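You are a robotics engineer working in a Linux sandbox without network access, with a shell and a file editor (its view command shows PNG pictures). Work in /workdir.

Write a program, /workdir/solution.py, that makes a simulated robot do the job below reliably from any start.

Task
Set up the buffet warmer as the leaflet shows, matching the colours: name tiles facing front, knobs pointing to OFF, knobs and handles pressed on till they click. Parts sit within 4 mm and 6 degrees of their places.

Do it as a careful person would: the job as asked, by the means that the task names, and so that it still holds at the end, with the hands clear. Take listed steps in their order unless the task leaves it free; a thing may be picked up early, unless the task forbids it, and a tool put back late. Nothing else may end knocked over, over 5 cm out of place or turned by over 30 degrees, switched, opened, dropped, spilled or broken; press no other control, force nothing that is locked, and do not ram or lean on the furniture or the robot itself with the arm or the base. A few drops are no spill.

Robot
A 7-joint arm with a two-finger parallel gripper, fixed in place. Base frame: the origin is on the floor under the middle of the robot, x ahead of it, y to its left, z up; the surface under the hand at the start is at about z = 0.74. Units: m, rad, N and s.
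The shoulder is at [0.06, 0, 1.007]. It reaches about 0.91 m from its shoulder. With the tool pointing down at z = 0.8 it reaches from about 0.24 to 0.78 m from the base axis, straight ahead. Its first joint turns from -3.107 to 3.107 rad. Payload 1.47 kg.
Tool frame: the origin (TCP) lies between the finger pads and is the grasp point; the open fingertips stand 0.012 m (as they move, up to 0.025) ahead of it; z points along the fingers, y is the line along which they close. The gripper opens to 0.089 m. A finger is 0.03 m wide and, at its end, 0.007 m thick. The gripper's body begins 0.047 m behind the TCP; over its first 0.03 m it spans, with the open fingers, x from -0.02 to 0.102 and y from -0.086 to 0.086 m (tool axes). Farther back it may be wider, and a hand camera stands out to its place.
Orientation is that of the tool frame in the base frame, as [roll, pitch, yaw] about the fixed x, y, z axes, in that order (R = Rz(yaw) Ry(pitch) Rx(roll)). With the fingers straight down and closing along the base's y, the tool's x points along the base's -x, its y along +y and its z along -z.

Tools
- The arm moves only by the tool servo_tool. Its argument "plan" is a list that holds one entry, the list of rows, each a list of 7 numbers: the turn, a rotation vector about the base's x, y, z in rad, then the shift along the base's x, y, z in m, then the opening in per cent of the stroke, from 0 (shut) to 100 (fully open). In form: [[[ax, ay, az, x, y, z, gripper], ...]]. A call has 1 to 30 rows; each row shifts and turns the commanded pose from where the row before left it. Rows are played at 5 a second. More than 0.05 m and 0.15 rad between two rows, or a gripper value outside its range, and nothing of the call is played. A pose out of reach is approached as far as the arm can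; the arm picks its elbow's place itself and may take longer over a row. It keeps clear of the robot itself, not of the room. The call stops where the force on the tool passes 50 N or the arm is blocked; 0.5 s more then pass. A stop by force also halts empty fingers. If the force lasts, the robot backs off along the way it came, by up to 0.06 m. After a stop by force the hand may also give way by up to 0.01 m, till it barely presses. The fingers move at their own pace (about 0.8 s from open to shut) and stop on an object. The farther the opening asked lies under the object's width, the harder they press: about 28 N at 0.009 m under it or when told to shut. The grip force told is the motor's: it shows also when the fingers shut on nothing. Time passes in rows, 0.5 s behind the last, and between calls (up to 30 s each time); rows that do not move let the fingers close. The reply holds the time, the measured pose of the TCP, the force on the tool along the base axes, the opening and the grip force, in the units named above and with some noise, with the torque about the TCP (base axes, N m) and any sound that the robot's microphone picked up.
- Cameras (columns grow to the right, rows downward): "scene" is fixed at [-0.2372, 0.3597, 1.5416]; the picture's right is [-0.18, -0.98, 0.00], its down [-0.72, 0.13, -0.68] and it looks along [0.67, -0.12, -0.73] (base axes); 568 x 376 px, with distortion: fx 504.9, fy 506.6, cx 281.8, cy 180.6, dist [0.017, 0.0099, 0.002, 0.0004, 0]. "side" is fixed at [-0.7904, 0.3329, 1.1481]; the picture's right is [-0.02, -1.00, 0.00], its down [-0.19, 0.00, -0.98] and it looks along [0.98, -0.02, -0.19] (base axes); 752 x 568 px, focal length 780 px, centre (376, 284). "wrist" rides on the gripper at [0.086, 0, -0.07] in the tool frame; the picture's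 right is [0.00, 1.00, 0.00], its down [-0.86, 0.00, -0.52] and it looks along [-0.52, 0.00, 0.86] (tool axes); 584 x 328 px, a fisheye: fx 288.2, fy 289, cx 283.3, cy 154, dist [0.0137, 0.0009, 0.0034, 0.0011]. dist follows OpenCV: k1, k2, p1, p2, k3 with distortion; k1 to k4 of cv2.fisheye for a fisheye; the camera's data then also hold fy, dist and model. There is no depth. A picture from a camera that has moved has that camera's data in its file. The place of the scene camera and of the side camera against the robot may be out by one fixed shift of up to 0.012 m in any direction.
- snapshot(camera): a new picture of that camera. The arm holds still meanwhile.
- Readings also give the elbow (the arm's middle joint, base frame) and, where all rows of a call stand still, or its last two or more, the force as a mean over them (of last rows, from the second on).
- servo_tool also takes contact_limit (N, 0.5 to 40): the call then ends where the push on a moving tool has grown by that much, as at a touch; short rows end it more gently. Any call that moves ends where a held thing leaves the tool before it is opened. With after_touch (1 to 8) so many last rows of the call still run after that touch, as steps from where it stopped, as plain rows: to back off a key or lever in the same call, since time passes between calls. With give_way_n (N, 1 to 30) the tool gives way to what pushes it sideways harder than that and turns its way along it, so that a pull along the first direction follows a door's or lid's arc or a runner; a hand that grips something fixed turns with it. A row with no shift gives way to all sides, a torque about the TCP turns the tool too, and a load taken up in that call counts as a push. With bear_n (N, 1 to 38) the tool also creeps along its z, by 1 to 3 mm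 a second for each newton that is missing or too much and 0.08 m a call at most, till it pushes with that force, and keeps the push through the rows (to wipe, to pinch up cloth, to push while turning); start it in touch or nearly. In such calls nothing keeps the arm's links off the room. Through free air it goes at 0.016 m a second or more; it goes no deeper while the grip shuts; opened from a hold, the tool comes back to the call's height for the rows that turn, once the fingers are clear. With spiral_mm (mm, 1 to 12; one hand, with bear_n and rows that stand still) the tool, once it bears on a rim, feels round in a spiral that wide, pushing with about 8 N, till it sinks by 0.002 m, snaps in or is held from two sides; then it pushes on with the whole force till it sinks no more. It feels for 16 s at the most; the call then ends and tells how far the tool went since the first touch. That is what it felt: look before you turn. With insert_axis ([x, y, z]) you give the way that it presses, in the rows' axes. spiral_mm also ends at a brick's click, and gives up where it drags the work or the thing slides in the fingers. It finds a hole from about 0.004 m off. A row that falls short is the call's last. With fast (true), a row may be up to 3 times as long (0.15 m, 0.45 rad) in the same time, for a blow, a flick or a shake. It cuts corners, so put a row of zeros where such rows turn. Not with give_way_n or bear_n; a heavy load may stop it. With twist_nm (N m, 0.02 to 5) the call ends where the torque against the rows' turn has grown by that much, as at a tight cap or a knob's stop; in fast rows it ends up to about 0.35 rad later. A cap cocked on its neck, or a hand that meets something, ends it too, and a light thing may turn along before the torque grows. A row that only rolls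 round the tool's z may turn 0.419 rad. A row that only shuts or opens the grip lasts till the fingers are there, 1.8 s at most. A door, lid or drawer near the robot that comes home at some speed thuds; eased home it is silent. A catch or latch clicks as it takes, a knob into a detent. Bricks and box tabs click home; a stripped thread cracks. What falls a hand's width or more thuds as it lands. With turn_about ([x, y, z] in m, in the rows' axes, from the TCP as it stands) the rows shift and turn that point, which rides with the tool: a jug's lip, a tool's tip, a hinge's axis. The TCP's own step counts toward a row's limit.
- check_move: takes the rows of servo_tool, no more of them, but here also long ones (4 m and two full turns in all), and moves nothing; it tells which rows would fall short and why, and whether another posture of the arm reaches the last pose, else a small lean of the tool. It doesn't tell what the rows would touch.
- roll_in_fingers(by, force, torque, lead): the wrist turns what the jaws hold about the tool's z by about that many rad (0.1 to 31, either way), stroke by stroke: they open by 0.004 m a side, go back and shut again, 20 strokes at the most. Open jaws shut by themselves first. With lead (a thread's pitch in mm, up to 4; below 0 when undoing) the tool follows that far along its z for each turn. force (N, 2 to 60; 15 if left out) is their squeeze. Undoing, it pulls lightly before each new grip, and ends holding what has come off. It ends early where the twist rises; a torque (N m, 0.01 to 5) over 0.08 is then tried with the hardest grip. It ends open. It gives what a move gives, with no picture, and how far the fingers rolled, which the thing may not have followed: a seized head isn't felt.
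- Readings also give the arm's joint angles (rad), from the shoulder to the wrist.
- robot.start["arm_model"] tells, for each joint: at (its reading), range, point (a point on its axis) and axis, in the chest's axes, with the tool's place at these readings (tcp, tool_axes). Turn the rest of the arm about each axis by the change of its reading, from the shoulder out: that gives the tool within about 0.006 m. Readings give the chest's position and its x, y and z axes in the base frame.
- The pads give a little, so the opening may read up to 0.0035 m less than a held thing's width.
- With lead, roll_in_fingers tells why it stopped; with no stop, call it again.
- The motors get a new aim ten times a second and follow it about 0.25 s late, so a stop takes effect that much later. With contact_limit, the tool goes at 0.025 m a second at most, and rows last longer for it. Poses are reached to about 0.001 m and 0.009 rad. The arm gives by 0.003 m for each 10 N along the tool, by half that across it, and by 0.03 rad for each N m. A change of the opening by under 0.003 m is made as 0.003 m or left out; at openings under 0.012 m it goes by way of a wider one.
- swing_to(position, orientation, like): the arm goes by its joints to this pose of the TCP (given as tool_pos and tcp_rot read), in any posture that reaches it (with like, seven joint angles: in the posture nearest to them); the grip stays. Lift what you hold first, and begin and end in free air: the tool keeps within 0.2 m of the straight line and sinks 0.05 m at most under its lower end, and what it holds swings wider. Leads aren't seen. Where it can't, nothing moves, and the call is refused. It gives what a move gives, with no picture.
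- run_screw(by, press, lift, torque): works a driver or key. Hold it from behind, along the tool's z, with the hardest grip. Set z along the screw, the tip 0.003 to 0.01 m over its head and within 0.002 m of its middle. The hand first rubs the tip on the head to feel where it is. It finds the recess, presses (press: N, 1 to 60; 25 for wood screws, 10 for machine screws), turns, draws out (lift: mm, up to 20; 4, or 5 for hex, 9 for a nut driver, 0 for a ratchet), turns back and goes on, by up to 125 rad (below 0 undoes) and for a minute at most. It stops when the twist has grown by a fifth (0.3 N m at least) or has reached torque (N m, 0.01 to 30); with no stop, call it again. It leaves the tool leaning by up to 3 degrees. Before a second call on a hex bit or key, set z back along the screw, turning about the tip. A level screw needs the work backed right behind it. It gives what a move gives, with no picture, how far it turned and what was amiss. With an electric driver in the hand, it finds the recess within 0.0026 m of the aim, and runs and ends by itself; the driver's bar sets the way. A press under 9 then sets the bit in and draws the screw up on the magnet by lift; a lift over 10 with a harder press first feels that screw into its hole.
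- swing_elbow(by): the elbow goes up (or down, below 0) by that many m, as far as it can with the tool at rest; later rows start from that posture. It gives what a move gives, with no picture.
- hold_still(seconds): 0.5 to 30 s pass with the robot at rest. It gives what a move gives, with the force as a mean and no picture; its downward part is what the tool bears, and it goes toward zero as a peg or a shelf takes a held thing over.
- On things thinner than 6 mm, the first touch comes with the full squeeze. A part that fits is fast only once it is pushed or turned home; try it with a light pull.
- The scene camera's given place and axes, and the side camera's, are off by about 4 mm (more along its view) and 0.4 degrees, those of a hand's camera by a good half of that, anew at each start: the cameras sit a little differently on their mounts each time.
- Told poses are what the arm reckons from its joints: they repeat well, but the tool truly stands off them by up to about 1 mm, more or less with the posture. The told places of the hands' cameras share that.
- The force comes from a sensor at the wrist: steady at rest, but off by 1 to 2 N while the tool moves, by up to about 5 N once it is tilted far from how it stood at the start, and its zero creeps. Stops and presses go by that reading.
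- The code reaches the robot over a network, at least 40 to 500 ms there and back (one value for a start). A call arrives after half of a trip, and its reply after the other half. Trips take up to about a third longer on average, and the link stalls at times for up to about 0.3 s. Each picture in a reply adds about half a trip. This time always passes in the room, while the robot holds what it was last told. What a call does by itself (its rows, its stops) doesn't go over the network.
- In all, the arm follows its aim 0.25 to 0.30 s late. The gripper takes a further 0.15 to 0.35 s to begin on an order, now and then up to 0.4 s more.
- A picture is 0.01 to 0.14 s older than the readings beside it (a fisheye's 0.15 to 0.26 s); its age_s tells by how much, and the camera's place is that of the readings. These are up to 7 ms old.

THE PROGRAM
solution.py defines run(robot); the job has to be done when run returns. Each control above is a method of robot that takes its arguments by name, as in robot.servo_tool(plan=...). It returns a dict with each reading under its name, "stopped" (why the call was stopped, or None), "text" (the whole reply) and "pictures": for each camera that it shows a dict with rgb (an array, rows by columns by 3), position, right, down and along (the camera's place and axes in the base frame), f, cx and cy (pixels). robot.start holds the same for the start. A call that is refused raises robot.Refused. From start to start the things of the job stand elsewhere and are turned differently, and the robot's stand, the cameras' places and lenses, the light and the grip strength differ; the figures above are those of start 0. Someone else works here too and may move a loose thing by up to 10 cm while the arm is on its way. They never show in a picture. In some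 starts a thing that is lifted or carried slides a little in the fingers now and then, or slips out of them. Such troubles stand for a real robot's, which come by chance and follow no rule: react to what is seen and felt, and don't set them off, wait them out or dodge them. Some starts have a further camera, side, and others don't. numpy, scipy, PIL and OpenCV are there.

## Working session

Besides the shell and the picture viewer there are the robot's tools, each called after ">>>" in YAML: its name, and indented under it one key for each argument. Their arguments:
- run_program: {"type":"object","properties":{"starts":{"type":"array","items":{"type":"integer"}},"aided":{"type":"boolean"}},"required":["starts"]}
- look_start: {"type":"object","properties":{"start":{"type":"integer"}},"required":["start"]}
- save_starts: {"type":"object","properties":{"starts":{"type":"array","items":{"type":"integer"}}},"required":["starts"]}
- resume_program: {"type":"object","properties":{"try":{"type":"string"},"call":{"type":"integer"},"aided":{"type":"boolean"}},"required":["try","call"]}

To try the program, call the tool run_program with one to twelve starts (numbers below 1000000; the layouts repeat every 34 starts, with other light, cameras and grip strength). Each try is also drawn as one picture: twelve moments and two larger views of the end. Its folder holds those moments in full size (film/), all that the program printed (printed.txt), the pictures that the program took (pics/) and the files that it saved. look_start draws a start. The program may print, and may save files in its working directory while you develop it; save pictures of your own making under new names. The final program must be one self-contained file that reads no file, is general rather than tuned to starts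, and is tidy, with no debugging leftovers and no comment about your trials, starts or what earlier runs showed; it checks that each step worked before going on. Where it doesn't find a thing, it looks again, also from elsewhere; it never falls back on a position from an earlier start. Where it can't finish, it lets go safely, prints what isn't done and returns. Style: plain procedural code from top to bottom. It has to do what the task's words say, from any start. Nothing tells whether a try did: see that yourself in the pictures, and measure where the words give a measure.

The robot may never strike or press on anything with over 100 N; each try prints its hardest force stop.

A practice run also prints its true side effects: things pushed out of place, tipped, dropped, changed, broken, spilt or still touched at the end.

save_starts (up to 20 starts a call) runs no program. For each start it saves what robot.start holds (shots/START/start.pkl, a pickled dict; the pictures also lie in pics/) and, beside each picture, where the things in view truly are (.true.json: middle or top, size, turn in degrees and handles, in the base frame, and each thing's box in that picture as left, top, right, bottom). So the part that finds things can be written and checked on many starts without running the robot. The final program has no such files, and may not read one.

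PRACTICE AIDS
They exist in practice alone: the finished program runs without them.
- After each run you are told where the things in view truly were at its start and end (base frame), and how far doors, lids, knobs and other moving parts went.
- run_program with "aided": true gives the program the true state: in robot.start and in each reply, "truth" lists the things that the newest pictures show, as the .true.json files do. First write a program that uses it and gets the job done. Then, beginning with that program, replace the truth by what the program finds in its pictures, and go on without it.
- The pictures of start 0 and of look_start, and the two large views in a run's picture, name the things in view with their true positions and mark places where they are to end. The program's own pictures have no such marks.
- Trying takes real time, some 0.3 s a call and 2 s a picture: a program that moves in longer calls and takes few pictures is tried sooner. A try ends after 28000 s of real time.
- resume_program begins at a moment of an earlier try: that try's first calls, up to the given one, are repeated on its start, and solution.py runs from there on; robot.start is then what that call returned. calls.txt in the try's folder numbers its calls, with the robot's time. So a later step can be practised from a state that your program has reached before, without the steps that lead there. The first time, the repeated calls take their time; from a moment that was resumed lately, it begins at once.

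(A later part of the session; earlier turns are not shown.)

```bash
cd /workdir; wc -l src/*.py dev/hooks.py; cat mk; cat src/h_work.py | sed -n 1,520p
```

```text
  135 src/a_head.py
  294 src/b_arm.py
  113 src/c_cam.py
  204 src/d_fit.py
  107 src/e_search.py
  112 src/f_survey.py
   85 src/g_plan.py
  407 src/h_work.py
  135 dev/hooks.py
 1592 total
#!/bin/sh
# mk [dev run file]
cd /workdir
if [ -n "$1" ]; then cat src/*.py dev/hooks.py $1 > solution.py; else cat src/*.py > solution.py; fi
cd /tmp && python -c "import sys; sys.path.insert(0,'/workdir'); import solution"


# ---------------------------------------------------------------- taking

def middle(part):
    points = carry(part.pose, part_points(part.kind))
    return (points.min(0) + points.max(0)) / 2


def settle(goal):
    """Go to a pose close by, and take out what is left of the way after that."""
    for _ in range(2):
        step, turn = difference(S.tool, goal)
        if np.linalg.norm(step) > 0.0004 or np.linalg.norm(turn) > 0.004:
            arrived(glide(goal, pace=0.015, rest=1))


def shows(part, view):
    """How well a picture bears out both the ends and the sides of a part. A spoon's thin ends hardly show from above."""
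    along = unit(part.pose[:3, 0] * [1, 1, 0])
    ends, sides = borne_out(part, view, (along, -along, np.cross(UP, along), np.cross(along, UP))).reshape(2, 2).mean(1)
    return (ends + sides) / 2 if part.kind == "spoon" else min(ends, sides)


def measure(part, views):
    """Correct the pose of a part at rest by some pictures, the last of which must show it there."""
    starts = [part.pose @ pose((shift, 0, 0)) for shift in ((0, -0.004, 0.004) if part.kind == "handle" else (0,))]
    best_fit(part, views, starts, (0.004, 0.004, 0, 0, 0, 0.15 * (part.kind in LONG)), (12, 6, 3, 2))
    if shows(part, views[-1]) < 0.15:
        lose(part, "it is not where it was")


def examine(part):
    """Measure a part from close by. Returns the picture."""
    view = look(middle(part), 0.18, lean=0.6 * (part.kind in LONG and part.pose[2, 2] > 0.9), part=part)
    measure(part, [view])
    if part.kind == "knob" and not read_pointer(part, [view]):
        lose(part, "its pointer does not show")
    return view


def withdraw():
    """Open the fingers a little and draw them back."""
    if S.held is not None:
        S.held.pose, S.held = S.tool @ S.in_hand, None
    set_gap(max(S.gap, S.grip.width + PLAY_TO_LET_GO))
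    arrived(glide(S.tool @ BACK_OFF, pace=0.015, rest=1))


def take(plan, view):
    """Grip a part that was examined in a picture, and lift it. Returns False, with the hand open, if it is fast."""
    part, station, S.grip = plan.part, plan.stations[0], plan.grip
    hold, planned = np.linalg.inv(part.pose) @ station.tool, part.pose
    set_gap(S.grip.width + PLAY_TO_TAKE)
    travel(station.tool @ BACK_OFF, station.back)
    measure(part, [view, snapshot()])
    if np.linalg.norm(difference(planned, part.pose)[0]) > 0.005:
        raise Failed("it has moved")
    settle(part.pose @ hold @ pose((0, 0, -0.045)))
    if not glide(part.pose @ hold, contact_limit=6)["stopped"]:
        settle(part.pose @ hold)
        set_gap(0)
    if S.opening > 0 or abs(S.gap - S.grip.width) > 0.004:
        withdraw()
        lose(part, "the fingers did not get hold of it")
    S.held, S.taken_from, S.gripped_gap = part, part.pose, S.gap
    S.in_hand = S.as_gripped = np.linalg.inv(S.grip.tool)
    if part.racked and not any(np.allclose(rack.pose, part.pose, atol=0.02) for rack in parts_of(part.kind + " rack", None)):
        S.things.append(new_thing(part.kind + " rack", part.pose))
    S.from_rack, part.racked = part.racked, False
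    top = shifted(S.tool, LIFTS[part.kind] * UP)
    stopped = any(glide(goal, pace, contact_limit=9)["stopped"] for goal, pace in ((shifted(S.tool, 0.005 * UP), 0.001), (top, 0.005)))
    check_grip()
    if stopped:
        withdraw()
        part.racked = S.from_rack
    return not stopped


# ---------------------------------------------------------------- setting down

# For each part: how far under the rim of its seat it sits, its play there, and the turn that its lead-in allows.
FITS = {"handle": (0.0105, 0.0015, 0.02), "knob": (0.0113, 0.0013, 0), "crock": (0.051, 0.003, 0),
        "lid": (0.0055, 0.0025, 0), "tile": (0.0113, 0.002, 0.05), "spoon": (0.035, 0.002, 0.13)}
GIVE = 0.00015  # how far the arm gives sideways for each newton
# Where to feel for a seat, in steps of the play: at its middle, on its rim, then all around.
TAPS = [(0, 0), (0, 2.6)] + [(radius * np.cos(angle), radius * np.sin(angle)) for radius, count in ((1, 6), (1.9, 12), (2.8, 16))
                             for angle in np.arange(count) * 2 * np.pi / count]
NUDGES = [(0, 0, 0), (0, 0, 1), (0, 0, -1), (0.5, 0, 0), (-0.5, 0, 0), (0, 0.5, 0), (0, -0.5, 0)]


def measure_in_hand(view):
    """Find out how the held part lies between the fingers now: it may have slid toward their tips, or turned."""
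    part, slides, supports = S.held, np.arange(-0.002, 0.026, 0.001), []
    ahead = 0.75 if part.kind == "tile" else 0.5  # the fingers' edges pass for the back edge of a tile
    for slide in slides:
        part.pose = S.tool @ pose((0, 0, slide)) @ S.as_gripped
        support = borne_out(part, view, (S.tool[:3, 2], -S.tool[:3, 2])) @ (ahead, 1 - ahead)
        supports.append(support - 2 * abs(slide) - 0.05 * (abs(slide) > 0.0015))
    part.pose = S.tool @ pose((0, 0, max(slides[np.argmax(supports)], 0))) @ S.as_gripped
    along = np.cross(S.tool[:3, 1], UP)
    pads = frame(carry(S.tool, np.array([0, 0, fingertip(S.gap) - 0.01])), np.cross(along, S.tool[:3, 1]), along)
    fit(part, [view], (0.001, 0, 0.001, S.grip.loose, 0.02, 0), (4, 3, 2), pads)
    S.in_hand = np.linalg.inv(S.tool) @ part.pose


def carry_over(targets):
    """Carry the held part to above one of some poses and measure it there. Returns that pose and the picture."""
    lift = LIFTS[S.held.kind] + HOVER
    hold = SimpleNamespace(tool=np.linalg.inv(S.as_gripped), width=S.grip.width, cost=0)
    plan = plan_stops(S.held, [hold], [(targets, PLAY_TO_LET_GO, lift)])
    if plan is None:
        raise Failed("the hand has no room at its place")
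    travel(shifted(plan.stations[0].tool, lift * UP), plan.stations[0].above)
    view = snapshot()
    measure_in_hand(view)
    return plan.stations[0].tool @ S.as_gripped, view


def touch_down(tool):
    """Bring the tool over a pose and lower it gently till the held part rests on something."""
    settle(shifted(tool, (S.tool[2, 3] - tool[2, 3]) * UP))
    height = np.inf
    while S.tool[2, 3] < height - 0.0007:
        height = S.tool[2, 3]
        glide(shifted(S.tool, (tool[2, 3] - 0.012 - height) * UP), pace=0.001, contact_limit=2.5)
    check_grip()


def tries_at(goal):
    """The tool poses that bring the held part to a pose. Narrowed jaws tell of a twist, but not which way it goes."""
    twist = np.arccos(min(S.gap / S.gripped_gap, 1)) * (S.held.kind == "spoon")
    return [goal @ spin(turn) @ np.linalg.inv(S.in_hand) for turn in ((twist, -twist, 0) if twist > 0.14 else (0,))]


def lower_into(seat):
    """Lower the held part into a seat, feeling around for it where it lands on the rim, and finely in its lead-in.

    A part that has slid in the fingers touches early. So it counts as in only when it is well under the least
    height that the rim can have, or under a height at which it has touched before.
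    """
    depth, play, turn = FITS[S.held.kind]
    level, across = (seat @ np.linalg.inv(S.as_gripped))[2, 3], frame((0, 0, 0), UP, np.cross(S.tool[:3, 1], UP))
    room, hand = obstacles(), hand_points(S.grip.width)
    taps, pending, touches, rim, deepest = list(TAPS), [], [], depth, np.inf
    while len(touches) < 60 and (pending or taps):
        pending = pending or tries_at(shifted(seat, carry(across, play * np.array([*taps.pop(0), 0]))))
        tool = pending.pop(0)
        way = follow(S.joints, shifted(tool, depth * UP))
        if touches and (way is None or clearance(way[-1], room, hand) < 0.001):
            continue
        touch_down(tool)
        height = S.tool[2, 3] - level
        if height < rim - depth / 2:
            return
        rim = max(rim, height)
        touches.append((height, S.tool @ S.in_hand))
        lowest, spot = min(touches, key=lambda touch: touch[0])
        if lowest < min(rim - 0.001, deepest - 0.0005):
            deepest, spot[2, 3] = lowest, seat[2, 3]
            pending = [spot @ pose((play * x, play * y, 0), turn * twist * UP) @ np.linalg.inv(S.in_hand)
                       for x, y, twist in NUDGES if turn or not twist]
        elif len(touches) == 2 and deepest == np.inf:  # twice on the rim: its height tells how far the part has slid
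            S.in_hand = pose((0, 0, (depth - rim) / S.tool[2, 2] + S.as_gripped[2, 3] - S.in_hand[2, 3])) @ S.in_hand
            pending += tries_at(seat)
        clear = rim if len(touches) > 1 else max(rim, min(height, 0.015) + depth)
        arrived(glide(shifted(S.tool, (clear + 0.004 - height) * UP), rest=1))
    raise Failed("it does not go into its seat")


def press(forces):
    """Press down ever harder till there is a click or the fingers slide, easing off the sideways push that comes with it."""
    start, zero, ease = S.tool[2, 3], S.force, np.zeros(6)
    for force in forces:
        play([ease / 2] * 2 + [np.zeros(6)] * 4, bear_n=force, insert_axis=[0, 0, -1])
        if S.clicked or S.tool[2, 3] < start - 0.005:
            break
        ease[3:5] = GIVE * (S.force - zero)[:2]
    if force > 5:
        play([np.zeros(6)] * 4, bear_n=2, insert_axis=[0, 0, -1])


def press_on_top(part):
    """Press a part home with the shut fingers."""
    set_gap(0)
    start, top = S.tool, part.pose[:3, 3] + 2 * (middle(part) - part.pose[:3, 3])
    edge = carry(S.tool, np.r_[np.clip(-10 * S.tool[2, :2], -1, 1) * (0.015, 0.007), fingertip(0)])
    settle(shifted(start, top - edge + 0.02 * UP))
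    glide(shifted(start, top - edge - 0.005 * UP), pace=0.002, contact_limit=3)
    press((10, 16, 22, 28, 36))
    arrived(glide(shifted(S.tool, 0.02 * UP)))
    arrived(glide(start, rest=1))


def as_seen(seat, view):
    """Where a seat on the warmer is by a picture from close by, as far as that picture can be trusted."""
    known = S.warmer.pose
    support = fit(S.warmer, [view], (0.0015, 0.0015, 0.0005, 0, 0, 0.003), (6, 3, 2))
    seen = between(known, S.warmer.pose, ramp(support, 0.5, 0.75))
    S.warmer.pose = between(known, seen, 0.3)
    return seen @ np.linalg.inv(known) @ seat


def sits(part, seat, views):
    """Measure a part that was set into a seat. Returns whether it sits there, straight and all the way down."""
    part.pose = seat
    wanted = middle(part)
    starts = [seat @ pose(turn=(lean, 0, 0)) for lean in ((0, -0.1, 0.1, -0.22, 0.22) if part.kind in ("tile", "spoon") else (0,))]
    support = best_fit(part, views, starts, (0.002, 0.002, 0.002, 0.04, 0.04, 0.06 * (part.kind in LONG)), (8, 4, 2), seat)
    return (support > 0.12 and np.linalg.norm(middle(part) - wanted) < 0.0038
            and np.linalg.norm(difference(seat, part.pose)[1]) < np.radians(5))


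def turn_to_off(knob, seat):
    """Read the pointer of the knob that was just let go of, and turn the knob on its shaft till it points to OFF."""
    view = snapshot()
    for _ in range(4):
        knob.pose = seat
        fit(knob, [view], (0.002, 0.002, 0, 0, 0, 0), (6, 3, 2))
        wanted = knob.pose
        if not read_pointer(knob, [view]):
            view = look(middle(knob), 0.18, part=knob)
            continue
        if np.linalg.norm(difference(wanted, knob.pose)[1]) < np.radians(2.5):
            return
        plan = plan_stops(knob, GRIPS["knob"], [([knob.pose], PLAY_TO_LET_GO, 0), ([wanted], PLAY_TO_LET_GO, 0)])
        if plan is None:
            break
        S.grip = plan.grip
        travel(plan.stations[0].tool @ BACK_OFF, plan.stations[0].back)
        if not glide(plan.stations[0].tool, contact_limit=6)["stopped"]:
            set_gap(0)
            turn = difference(knob.pose, wanted)[1]
            count = int(np.linalg.norm(turn) / 0.02) + 1
            play([np.r_[turn / count, 0, 0, 0]] * count + [np.zeros(6)] * 2, turn_about=(middle(knob) - S.tool[:3, 3]).tolist())
        withdraw()
        view = snapshot()
    raise Failed("it does not point to OFF")


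def put(place):
    """Set the held part into its place on the warmer and check that it sits there."""
    part = S.held
    seat = as_seen(*carry_over(same_poses(part.kind, S.warmer.pose @ place)))
    S.clicked = False
    lower_into(seat)
    press((8, 13, 17, 21, 25) if part.kind in CLICKING else (5,))
    withdraw()
    part.pose = seat
    if part.kind in CLICKING and not S.clicked:
        press_on_top(part)
        if not S.clicked:
            raise Failed("it does not click")
    if part.kind not in CLICKING and not sits(part, seat, [snapshot()]):
        raise Failed("it does not sit right")


def set_down(spots):
    """Set the held part down on a level surface, in one of some poses."""
    spot, _ = carry_over(spots)
    touch_down(spot @ np.linalg.inv(S.in_hand))
    part = S.held
    withdraw()
    part.pose = spot


def put_back():
    """Put the held part back where it was taken."""
    part, spots = S.held, same_poses(S.held.kind, S.taken_from)
    if not S.from_rack:
        return set_down(spots)
    lower_into(carry_over(spots)[0])
    withdraw()
    part.racked = True


def lay_over_well(handle, targets):
    """Move a handle that lies on its side onto the warmer, with its bar over a well. Returns whether that could be done.

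    There a finger gets under the bar, for a slanting grip in which the handle can be turned upright.
    """
    spots = [S.warmer.pose @ pose((x, 0, 0.076), np.radians(turn) * UP) @ pose((0, 0.055, 0)) @ ON_SIDE
             for x, turn in ((0, 270), (-0.125, 270), (0, 90), (0.125, 90))]
    onward = [(plan.cost, spot) for spot in spots for plan in [plan_move(handle, GRIPS["handle"], targets, spot)] if plan]
    view = examine(handle)
    for _, spot in sorted(onward, key=lambda entry: entry[0]):
        plan = plan_move(handle, BAR_GRIPS, [spot])
        if plan and take(plan, view):
            set_down([spot])
            return True
    return False


# ---------------------------------------------------------------- the job

SEATS = {"knob": (30, -95, 32), "crock": (0, 0, 25), "lid": (0, 0, 95.5), "tile": (-27, -95, 32), "spoon": (0, 74, 40)}


def steps(order):
    """The kind, colour and place (in the warmer's frame) of each part, in the leaflet's order."""
    jobs = [("handle", None, pose((x, 0, 0.076), (0, 0, np.pi / 2))) for x in (-0.2, 0.2)]
    for kind, seat in SEATS.items():
        jobs += [(kind, colour if kind in ("crock", "tile", "spoon") else None, pose(np.add(seat, (x, 0, 0)) / 1000))
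                 for x, colour in zip(WELLS, order)]
    return jobs


def fetch(kind, colour, place):
    """Pick up a part for a place, and return it. One that proves to be clicked on there already stays where it is.

    A part that is at that place comes first, then one that lies on its side, then the one that is easiest to bring.
    """
    targets = same_poses(kind, S.warmer.pose @ place)
    loose = [part for part in parts_of(kind, colour) if part.place is None]
    if not loose:
        raise Failed("it was not found")
    chosen = there = [part for part in loose if np.linalg.norm(part.pose[:3, 3] - targets[0][:3, 3]) < 0.02]
    for part in loose:
        if not chosen and part.pose[2, 2] < 0.5 and (plan_move(part, GRIPS[kind], targets) or lay_over_well(part, targets)):
            chosen = [part]
    if not chosen and len(loose) > 1:
        plans = [plan for plan in (plan_move(part, GRIPS[kind], targets) for part in loose) if plan]
        chosen = [plan.part for plan in sorted(plans, key=lambda plan: plan.cost)]
    part = (chosen or loose)[0]
    view = examine(part)
    plan = plan_move(part, GRIPS[kind], targets)
    if plan is None:
        raise Failed("no grip reaches both it and its place")
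    if not take(plan, view) and not (there and kind in CLICKING):
        raise Failed("it does not come free")
    return part


def put_down_here():
    glide(shifted(S.tool, (TABLE_HEIGHT - S.tool[2, 3]) * UP), pace=0.005, contact_limit=4)
    withdraw()


def let_go():
    """Put down what the hand holds: back where it was taken or, failing that, on whatever is under it."""
    for put_down in (put_back, put_down_here):
        try:
            if S.held is not None:
                put_down()
        except (Failed, S.robot.Refused) as why:
            print(f"putting down: {why}")


def do_step(kind, colour, place):
    """Bring a part to its place, starting over after a mishap. Returns whether it is there."""
    carried = 0
    for _ in range(5):
        try:
            if carried:
                check_warmer()
            if S.held is not None and carried > 1:
                S.grip.cost += 1
                put_back()
            if S.lost_at is not None:
                search_again()
            part, carried = (S.held, carried + 1) if S.held else (fetch(kind, colour, place), 1)
            if S.held is not None:
                put(place)
            if kind == "knob":
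                turn_to_off(part, S.warmer.pose @ place)
            part.place = place
            return True
        except Failed as why:
            print(f"{colour or 'a'} {kind}: {why}")
    let_go()
    return False


def filled(place):
    return any(part.place is place for part in S.things)


def inspect():
    """Look over the lids, tiles and spoons on the warmer; those that do not sit right count as loose again."""
    views = [look(carry(S.warmer.pose, np.array([x, y, 0.08])), 0.27, lean)
             for x, y, lean in ((-0.12, -0.04, 0.5), (0.12, -0.04, 0.5), (0.1, 0.02, 0), (-0.1, 0.02, 0))]
    for part in S.things:
        if part.place is not None and part.kind in ("lid", "tile", "spoon") and not sits(part, S.warmer.pose @ part.place, views):
            print(f"{part.colour or 'a'} {part.kind}: it no longer sits right")
            part.place = None


def run(robot):
    jobs, views = steps(COLOURS), begin(robot)
    home = S.tool, S.joints
    try:
        learn_parts(learn_scene(views))
        jobs[:2] = sorted(jobs[:2], key=lambda job: np.linalg.norm((S.warmer.pose @ job[2])[:2, 3]))  # the nearer end first
        for _ in range(3):
            for number, (kind, colour, place) in enumerate(jobs):
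                if not filled(place) and (kind != "lid" or filled(jobs[number - len(WELLS)][2])):
                    if not do_step(kind, colour, place) and STOP_EARLY:
                        return
            inspect()
            if all(filled(place) for _, _, place in jobs):
                break
        travel(*home)
    except (Failed, robot.Refused) as why:
        print(f"stopped: {why}")
        let_go()
    missing = [f"{colour or 'a'} {kind}" for kind, colour, place in jobs if not filled(place)]
    print("not done: " + ", ".join(missing) if missing else "the warmer is set up")
```

```bash
cd /workdir; cat src/a_head.py src/b_arm.py
```

```text
"""Set up the buffet warmer as its leaflet shows.

The hand camera finds the warmer and the parts. Each part is then looked at again, picked up, measured in
the fingers, set into its place and checked: handles, knobs, crocks, lids, name tiles, spoons.
Poses are 4 x 4 matrices in the base frame; lengths are in metres.
"""
from functools import lru_cache
from types import SimpleNamespace

import cv2
import numpy as np
from scipy.optimize import least_squares
from scipy.spatial.transform import Rotation

UP = np.array([0.0, 0.0, 1.0])
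TABLE_HEIGHT = 0.74
STROKE = 0.089

S = SimpleNamespace()  # all that the program knows of the robot and the table


class Failed(Exception):
    """A step did not work; the message says why."""


# ---------------------------------------------------------------- shapes

# Solids are (form, centre, half sizes) in mm, in the frame of their thing: origin under its middle, x to the
# right, y to the back, z up, as it stands on the finished warmer.
WELLS = (-125, 0, 125)
SHAPES = {
    "warmer": [("box", (0, -32, 12.5), (215, 94, 12.5)), ("box", (0, -94, 16), (215, 32.5, 16))]
              + [("box", (0, y, 38), (215, 20, 38)) for y in (-42, 42)]
              + [("box", (x, 0, 38), (half, 62, 38)) for x, half in ((-192, 23), (-62.5, 18.5), (62.5, 18.5), (192, 23))]
              + [("box", (x - 27, -95, 39), (27, 8, 7)) for x in WELLS]
              + [("box", (x, 72, 56), (11, 10, 20)) for x in WELLS]
              + [("disc", (x + 30, -95, 38), (3, 3, 6)) for x in WELLS]
              + [("disc", (x, y, 81), (4, 4, 5)) for x in (-200, 200) for y in (-36, 36)],
    "handle": [("box", (0, 0, 40), (45, 8.5, 8))] + [("disc", (x, 0, 16), (9.5, 9.5, 16)) for x in (-36, 36)],
    "knob": [("disc", (0, 0, 10), (15, 15, 10))],
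    "crock": [("disc", (0, 0, 38), (48, 48, 38))],
    "lid": [("disc", (0, 0, 13), (49.5, 49.5, 2)), ("disc", (0, 0, 39), (14.5, 14.5, 8)),
            ("disc", (0, 0, 23), (9, 9, 8)), ("disc", (0, 0, 8), (41, 41, 8))],
    "tile": [("box", (0, 0, 22), (22, 3, 22))],
    "spoon": [("box", (0, 0, 42), (6, 3, 42)), ("bowl", (0, 0, 104), (17, 3.5, 24))],
    "tile rack": [("box", (0, 0, -6), (38, 23, 6)), ("box", (0, 0, 7), (27, 8, 7))],
    "spoon rack": [("box", (0, 0, -6), (31, 23, 6)), ("box", (0, 0, 15), (11, 8, 15))],
    "leaflet": [("box", (0, 65, 151), (212, 65, 152))],
    "table": [("box", (0, 0, -500), (2000, 2000, 500)), ("box", (0, 740, 0), (2000, 500, 2000))],  # with the wall
    "unseen": [("box", (0, 0, 70), (2000, 2000, 70))],
}

LONG = ("handle", "tile", "spoon")  # the parts whose outline tells how they are turned
CLICKING = ("handle", "knob")

# What a camera sees of each thing: (paint, heights at which it is searched for, radius of its edges, solids).
# The paint "own" is the thing's colour.
COLOURS = ("yellow", "red", "green")
PAINTS = (*COLOURS, "light", "dark", "grey", "slate", "wood")
LOOKS = {
    "warmer": [("dark", (75,), 0, [("disc", (x, 0, 75.7), (49.2, 49.2, 0)) for x in WELLS]),
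               ("light", (75,), 0, [("box", (0, 0, 75.7), (215, 62, 0))])],
    "handle": [("slate", (44,), 2.5, [("box", (0, 0, 39.9), (44.9, 8.5, 7.8))]
                + [("disc", (x, 0, z), (r, r, h)) for x in (-36, 36) for z, r, h in ((7, 9.6, 7), (24, 8.6, 15))])],
    "knob": [("light", (20,), 0, [("disc", (0, 0, 20.3), (14, 14, 0))]), ("grey", (), 2, [("disc", (0, 0, 10.1), (15, 15, 10.1))])],
    "crock": [("own", (76,), 0, [("disc", (0, 0, 76.3), (48, 48, 0))]),
              ("light", (76,), 0, [("disc", (0, 0, 76.3), (43.5, 43.5, 0))])],
    "lid": [("light", (12,), 0, [("disc", (0, 0, 11.5), (49.5, 49.5, 0.6))]),
            ("dark", (45,), 1, [("disc", (0, 0, 38.6), (14.4, 14.4, 8.2)), ("disc", (0, 0, 26), (10.6, 10.6, 9))])],
    "tile": [("own", (24, 39), 0.5, SHAPES["tile"])],
    "spoon": [("own", (60, 104), 0, [("box", (0, 0, 42), (5.9, 1.7, 42)), ("bowl", (0, -2.7, 104.2), (17, 1.8, 24)),
                                     ("bowl", (0, -0.5, 104.2), (13, 3.8, 18))])],
    "leaflet": [("light", (6,), 0, [("box", (0, 0, 151), (212, 0.5, 152))])],
    "table": [("wood", (0,), 0, [("box", (0, 0, 0), (619, 235, 0))])],
}


# ---------------------------------------------------------------- poses

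def unit(v):
    return v / (np.linalg.norm(v, axis=-1, keepdims=True) + 1e-12)


def pose(position=(0, 0, 0), turn=(0, 0, 0)):
    """The pose at a position, turned by a rotation vector."""
    T = np.eye(4)
    T[:3, :3] = cv2.Rodrigues(np.array(turn, float))[0]
    T[:3, 3] = position
    return T


def spin(angle):
    return pose(turn=(0, 0, angle))


def frame(position, z, x):
    """The pose whose z axis is z and whose x axis is as near to x as it can be."""
    z = unit(np.array(z, float))
    x = unit(x - z * np.dot(x, z))
    T = pose(position)
    T[:3, :3] = np.column_stack([x, np.cross(z, x), z])
    return T


def shifted(T, step):
    return pose(step) @ T


def carry(T, points):
    return points @ T[:3, :3].T + T[:3, 3]


def difference(A, B):
    """The shift and the turn (base axes) that lead from pose A to pose B."""
    return B[:3, 3] - A[:3, 3], Rotation.from_matrix(B[:3, :3] @ A[:3, :3].T).as_rotvec()


def between(A, B, share):
    step, turn = difference(A, B)
    T = pose(turn=turn * share) @ A
    T[:3, 3] = A[:3, 3] + step * share
    return T


def heading(v):
    return np.arctan2(v[1], v[0])


def new_thing(kind, where, colour=None):
    return SimpleNamespace(kind=kind, pose=where, colour=colour, place=None, racked=False)


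def shapes_of(thing):
    return SHAPES[thing.kind] + (SHAPES[thing.kind + " rack"] if thing.racked else [])


# ---------------------------------------------------------------- kinematics

def load_arm(start):
    model, chest = start["arm_model"], np.array(start["chest position"])
    axes = np.array(model["tool_axes"])
    S.arm = SimpleNamespace(at=np.array(model["at"]), axes=unit(np.array(model["axis"])),
                            points=np.array(model["point"]) + chest,
                            tool=frame(model["tcp"] + chest, axes[2], axes[0]),
                            low=np.array(model["range"])[:, 0] + 0.08, high=np.array(model["range"])[:, 1] - 0.08)
    S.arm.low[3] = 0.62  # the arm is at full stretch a little below this elbow angle
    S.arm.low[4], S.arm.high[4] = -2.0, 2.0  # a flipped wrist sweeps widely when it turns back
    S.shoulder = S.arm.points[0]


def forward(q):
    """Tool poses, joint points and joint axes for rows of joint angles."""
    T, points, axes = np.tile(np.eye(4), (len(q), 1, 1)), [], []
    for angle, point, axis in zip((q - S.arm.at).T, S.arm.points, S.arm.axes):
        points.append(T[:, :3, :3] @ point + T[:, :3, 3])
        axes.append(T[:, :3, :3] @ axis)
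        joint = np.tile(np.eye(4), (len(q), 1, 1))
        joint[:, :3, :3] = Rotation.from_rotvec(np.outer(angle, axis)).as_matrix()
        joint[:, :3, 3] = point - joint[:, :3, :3] @ point
        T = T @ joint
    return T @ S.arm.tool, np.stack(points, 1), np.stack(axes, 1)


def inverse(goals, q, relax=0):
    """Joint angles for the goal poses, found from q on, and whether they reach them.

    For the first `relax` rounds the posture also drifts to one with the elbow up and the wrist unrolled.
    """
    q = np.array(q, float)
    for k in range(relax + 14):
        T, points, axes = forward(q)
        turn = Rotation.from_matrix(goals[:, :3, :3] @ T[:, :3, :3].transpose(0, 2, 1)).as_rotvec()
        error = np.hstack([goals[:, :3, 3] - T[:, :3, 3], 0.3 * turn])
        J = np.concatenate([np.cross(axes, T[:, None, :3, 3] - points), 0.3 * axes], 2)
        drift = -q * [0, 0, 0.3, 0, 0.1, 0, 0] * (k < relax)
        drift[:, 6] -= np.sign(q[:, 6]) * np.maximum(abs(q[:, 6]) - 2.4, 0) * (k < relax)
        missing = error - np.einsum("nij,ni->nj", J, drift)
        damped = J.transpose(0, 2, 1) @ J + (1e-3 if k < relax / 2 else 2e-5) * np.eye(6)
        step = drift + (J @ np.linalg.solve(damped, missing[..., None]))[..., 0]
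        q += step / np.maximum(abs(step).max(1, keepdims=True) / 0.35, 1)
        q = np.clip(q, S.arm.low, S.arm.high)
    return q, np.linalg.norm(error, axis=1) < 0.0005


def strain(q):
    """How awkward postures are: elbow aside or stretched or folded, wrist rolled, joints near their ends."""
    near_end = np.maximum(0.35 - np.minimum(q - S.arm.low, S.arm.high - q), 0).sum(-1)
    return (0.5 * q[..., 2] ** 2 + 0.4 * q[..., 4] ** 2 + 0.08 * q[..., 6] ** 2 + 4 * near_end
            + 3 * np.maximum(0.25 - q[..., 5], 0) + 4 * np.maximum(-0.7 - q[..., 1], 0) + 4 * np.maximum(q[..., 3] - 2.7, 0))


def postures(goals):
    """The easiest posture for each goal pose, and its strain (infinite where the pose is out of reach)."""
    goals = np.array(goals)
    offset = goals[:, :3, 3] - 0.2 * goals[:, :3, 2] - S.shoulder
    bearing = np.arctan2(offset[:, 1], offset[:, 0])
    roll = (bearing - np.arctan2(goals[:, 1, 1], goals[:, 0, 1]) + np.pi / 2) % (2 * np.pi) - np.pi
    seeds = []
    for bend, aside in ((1.0, 0), (-0.7, 0), (1.0, -0.6), (1.0, 0.6)):
        seed = np.tile([0, 0.2, aside, 1.9, 0, bend, 0], (len(goals), 1))
        seed[:, 0], seed[:, 6] = bearing - aside, roll if aside == 0 else np.where(abs(roll) > 2.4, 4 * aside, roll)
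        seeds.append(seed)
    q, reached = inverse(np.tile(goals, (len(seeds), 1, 1)), np.vstack(seeds), relax=30)
    cost = np.where(reached, strain(q), np.inf).reshape(len(seeds), -1)
    best, each = cost.argmin(0), np.arange(len(goals))
    return q.reshape(len(seeds), -1, 7)[best, each], cost[best, each]


def follow(q, goal):
    """The postures along the straight way from posture q to a goal pose, or None if the arm cannot follow it."""
    start = forward(q[None])[0][0]
    step, turn = difference(start, goal)
    count = int(max(np.linalg.norm(step) / 0.025, np.linalg.norm(turn) / 0.2)) + 1
    way = [q]
    for k in range(1, count + 1):
        after, reached = inverse(between(start, goal, k / count)[None], way[-1][None])
        if not reached[0] or abs(after[0] - way[-1]).max() > 0.6:
            return None
        way.append(after[0])
    return np.array(way)


# ---------------------------------------------------------------- clearance

def box_points(centre, half, spacing):
    """Points all over the faces of a box."""
    axes = [np.linspace(-h, h, int(np.ceil(2 * h / spacing)) + 1) for h in half]
    grid = np.stack(np.meshgrid(*axes), -1).reshape(-1, 3)
    return grid[(abs(grid) >= np.array(half) - 1e-9).any(1)] + centre


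def fingertip(gap):
    """How far the fingertips stand ahead of the TCP at an opening."""
    return np.sqrt(0.055 ** 2 - (gap / 2 - 0.009) ** 2) - 0.030


def finger_boxes(gap):
    """(centre, half sizes) of the pads, finger backs, finger joints and knuckles in the tool frame."""
    tip, boxes = fingertip(gap), []
    span = np.interp(gap, (0, 0.027, 0.049, STROKE), (0.052, 0.064, 0.072, 0.086))
    back = np.interp(gap, (0, 0.027, 0.049, STROKE), (0.042, 0.048, 0.056, 0.072))
    for side in (-1, 1):
        joint = np.array([0, side * (gap / 2 + 0.011), tip - 0.05])
        knuckle = np.array([0, side * (span - 0.008), -back])
        boxes += [((0, side * (gap / 2 + 0.0035), tip - 0.02), (0.0155, 0.0035, 0.02)),
                  ((0, side * (gap / 2 + 0.0105), tip - 0.025), (0.009, 0.0035, 0.015)),
                  (joint, (0.0155, 0.0075, 0.009)), ((joint + knuckle) / 2, (0.009, 0.011, 0.009)),
                  (knuckle, (0.009, 0.008, 0.008))]
    return boxes


@lru_cache(maxsize=64)
def hand_points(gap):
    """Points over the hand in the tool frame, and the room that each should have around it."""
    body = [((0.007, 0, -0.064), (0.027, 0.052, 0.018)), ((0, 0, -0.13), (0.036, 0.052, 0.048)),
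            ((-0.043, 0, -0.099), (0.013, 0.026, 0.019)), ((0.091, 0, -0.083), (0.017, 0.014, 0.017))]
    fingers = np.vstack([box_points(centre, half, 0.011) for centre, half in finger_boxes(gap)])
    body = np.vstack([box_points(centre, half, 0.015) for centre, half in body])
    return np.vstack([fingers, body]), np.r_[np.zeros(len(fingers)), np.full(len(body), 0.002)]


def part_points(kind):
    """Points over a part, in its own frame."""
    clouds = []
    for form, centre, half in SHAPES[kind]:
        points = box_points((0, 0, 0), half, 12)
        if form == "disc":
            points[:, :2] /= np.maximum(np.hypot(points[:, :1], points[:, 1:2]) / half[0], 1)
        clouds.append((points + centre) / 1000)
    return np.vstack(clouds)


def solids(bodies):
    """Arrays that describe the solids of some bodies, each given as (pose, shapes)."""
    rows = [(where @ pose(np.array(centre) / 1000), np.array(half) / 1000, form == "disc", form == "bowl")
            for where, shapes in bodies for form, centre, half in shapes]
    poses, halves, discs, bowls = (np.array(column) for column in zip(*rows))
    return SimpleNamespace(poses=poses, halves=halves, discs=discs, bowls=bowls)


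def obstacles(*but):
    things = [thing for thing in S.things if not any(thing is other for other in (S.held, *but))]
    room = solids([(thing.pose, shapes_of(thing)) for thing in things])
    room.exact = np.array([thing.kind in ("table", "warmer") for thing in things for _ in shapes_of(thing)])
    return room


def distances(points, room, among=slice(None)):
    """Signed distances from points (columns) to solids (rows)."""
    poses, halves, discs, bowls = room.poses[among], room.halves[among], room.discs[among], room.bowls[among]
    local = (points[None] - poses[:, None, :3, 3]) @ poses[:, :3, :3]
    out = abs(local) - halves[:, None]
    out[discs, :, 0] = np.hypot(local[discs, :, 0], local[discs, :, 1]) - halves[discs, :1]
    out[bowls, :, 0] = np.hypot(local[bowls, :, 0], local[bowls, :, 2] * halves[bowls, :1] / halves[bowls, 2:]) - halves[bowls, :1]
    out[discs, :, 1] = out[bowls, :, 2] = -1
    return np.linalg.norm(np.maximum(out, 0), axis=2) + np.minimum(out.max(2), 0)


def clearance(way, room, hand, trust=1):
    """The least room that hand and forearm have in the postures of a way, up to 0.05.

    The room to the table and the warmer, whose places are well known, counts `trust` times.
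    """
    least = 0.05
    for T, joints in zip(*forward(np.atleast_2d(way))[:2]):
        wrist, elbow = joints[4], joints[3]
        arm = [*carry(T, np.array([(0, 0, -0.2), (0, 0, -0.25)])), *(wrist + k * (elbow - wrist) / 4 for k in range(4))]
        for points, pad in ((carry(T, hand[0]), hand[1]), (np.array(arm), [0.045, 0.045, 0.06, 0.065, 0.07, 0.07])):
            middle = (points.max(0) + points.min(0)) / 2
            near = distances(middle[None], room)[:, 0] < np.linalg.norm(points - middle, axis=1).max() + 0.08
            if near.any():
                gaps = (distances(points, room, near) - pad).min(1)
                least = min(least, (gaps * np.where(room.exact[near], trust, 1)).min())
    return least


def hand_and_load():
    points, pad = hand_points(S.gap)
    if S.held is None:
        return points, pad
    load = carry(S.in_hand, part_points(S.held.kind))
    return np.vstack([points, load]), np.r_[pad, np.zeros(len(load))]


# ---------------------------------------------------------------- moving

def note(reply):
    """Keep the readings of a reply."""
    S.tool = pose(reply["tool_pos"], Rotation.from_euler("xyz", reply["tcp_rot"]).as_rotvec())
    S.joints, S.gap, S.force = np.array(reply["joint angles"]), reply["finger_gap"], np.array(reply["force"])
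    S.clicked = S.clicked or "snap" in reply["text"]
    return reply


def play(rows, **options):
    """Play rows of (turn, shift) with the opening last asked for."""
    rows = [[float(value) for value in (*row, S.opening)] for row in rows]
    return note(S.robot.servo_tool(plan=[rows], **options))


def glide(goal, pace=0.03, rest=0, **options):
    """Move the tool straight to a pose, at most `pace` metres a row. Returns the last reply."""
    step, turn = difference(S.tool, goal)
    count = int(max(np.linalg.norm(step) / pace, np.linalg.norm(turn) / 0.12)) + 1
    rows = [np.r_[turn, step] / count] * count + [np.zeros(6)] * rest
    for first in range(0, len(rows), 30):
        reply = play(rows[first:first + 30], **options)
        if reply["stopped"]:
            break
    return reply


def set_gap(gap):
    S.opening = 100 * min(gap / STROKE, 1)
    return play([np.zeros(6)] * 2)


def swing(q):
    """Go to a posture by the joints, in stages so short that the robot keeps to that way. Returns False if it refuses."""
    stages = np.linspace(S.joints, q, int(abs((q - S.joints) / [1.1, 1.1, 1.1, 1.1, 1.1, 1.1, 2.2]).max()) + 2)[1:]
    for stage, T in zip(stages, forward(stages)[0]):
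        try:
            reply = S.robot.swing_to(position=T[:3, 3].tolist(), like=stage.tolist(),
                                     orientation=Rotation.from_matrix(T[:3, :3]).as_euler("xyz").tolist())
        except S.robot.Refused:
            return False
        arrived(note(reply))
    return True


def clear_swing(a, b, room, hand):
    return clearance(np.linspace(a, b, int(abs(a - b).max() / 0.08) + 2), room, hand) > 0.028


def lifted(T, q, level, room, hand):
    """A free pose above T at a level, drawn in toward the shoulder if need be, and the way there from posture q."""
    rise, at_start = max(level - T[2, 3], 0), clearance(q, room, hand)
    inward = unit((S.shoulder - T[:3, 3]) * [1, 1, 0])
    for slant in (0, 0.3, 0.7):
        high = shifted(T, rise * (UP + slant * inward))
        way = follow(q, high)
        if way is not None and clearance(way[-1], room, hand) > 0.03 and clearance(way, room, hand) > min(at_start - 0.002, 0.008):
            return high, way[-1]
    return None, None


def travel(goal, q):
    """Go to a pose and posture by a way that is clear of everything: straight, or else up, across and down."""
    room, hand = obstacles(), hand_and_load()
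    at_ends = min(clearance(S.joints, room, hand), clearance(q, room, hand), 0.02)
    way = follow(S.joints, goal)
    if way is not None and abs(way[-1] - q).max() < 0.35 and clearance(way, room, hand) > at_ends - 0.003:
        return arrived(glide(goal, rest=1))
    for level in TABLE_HEIGHT + np.array([0.16, 0.20, 0.24, 0.28, 0.33, 0.38, 0.45]):
        (start, up), (_, down) = lifted(S.tool, S.joints, level, room, hand), lifted(goal, q, level, room, hand)
        if up is None or down is None or not clear_swing(up, down, room, hand):
            continue
        if start[2, 3] > S.tool[2, 3] + 0.003:
            arrived(glide(start))
        if clear_swing(S.joints, down, room, hand) and swing(down):
            return arrived(glide(goal, rest=1))
    raise Failed("there is no clear way for the arm")


def lose(part, why):
    """Forget a part that is not where it should be, and give up the step; the search for it begins where it last was.

    A rack may have been moved as a whole, so what else is known of it is forgotten too.
    """
    with_it = [thing for thing in S.things if part.racked and (thing.kind, thing.racked) in ((part.kind, True), (part.kind + " rack", False))]
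    S.things = [thing for thing in S.things if not any(thing is gone for gone in (part, *with_it))]
    S.held, S.lost_at = None, part.pose[:3, 3]
    raise Failed(why)


def check_grip():
    if S.held is not None:
        S.held.pose = S.tool @ S.in_hand
        if S.gap < 0.002:
            lose(S.held, "it is not in the fingers")
        if S.gap < S.grip.width / 2:
            raise Failed("it has turned in the fingers")


def arrived(reply):
    check_grip()
    if reply["stopped"]:
        raise Failed("the arm was stopped on its way: " + reply["stopped"])
```

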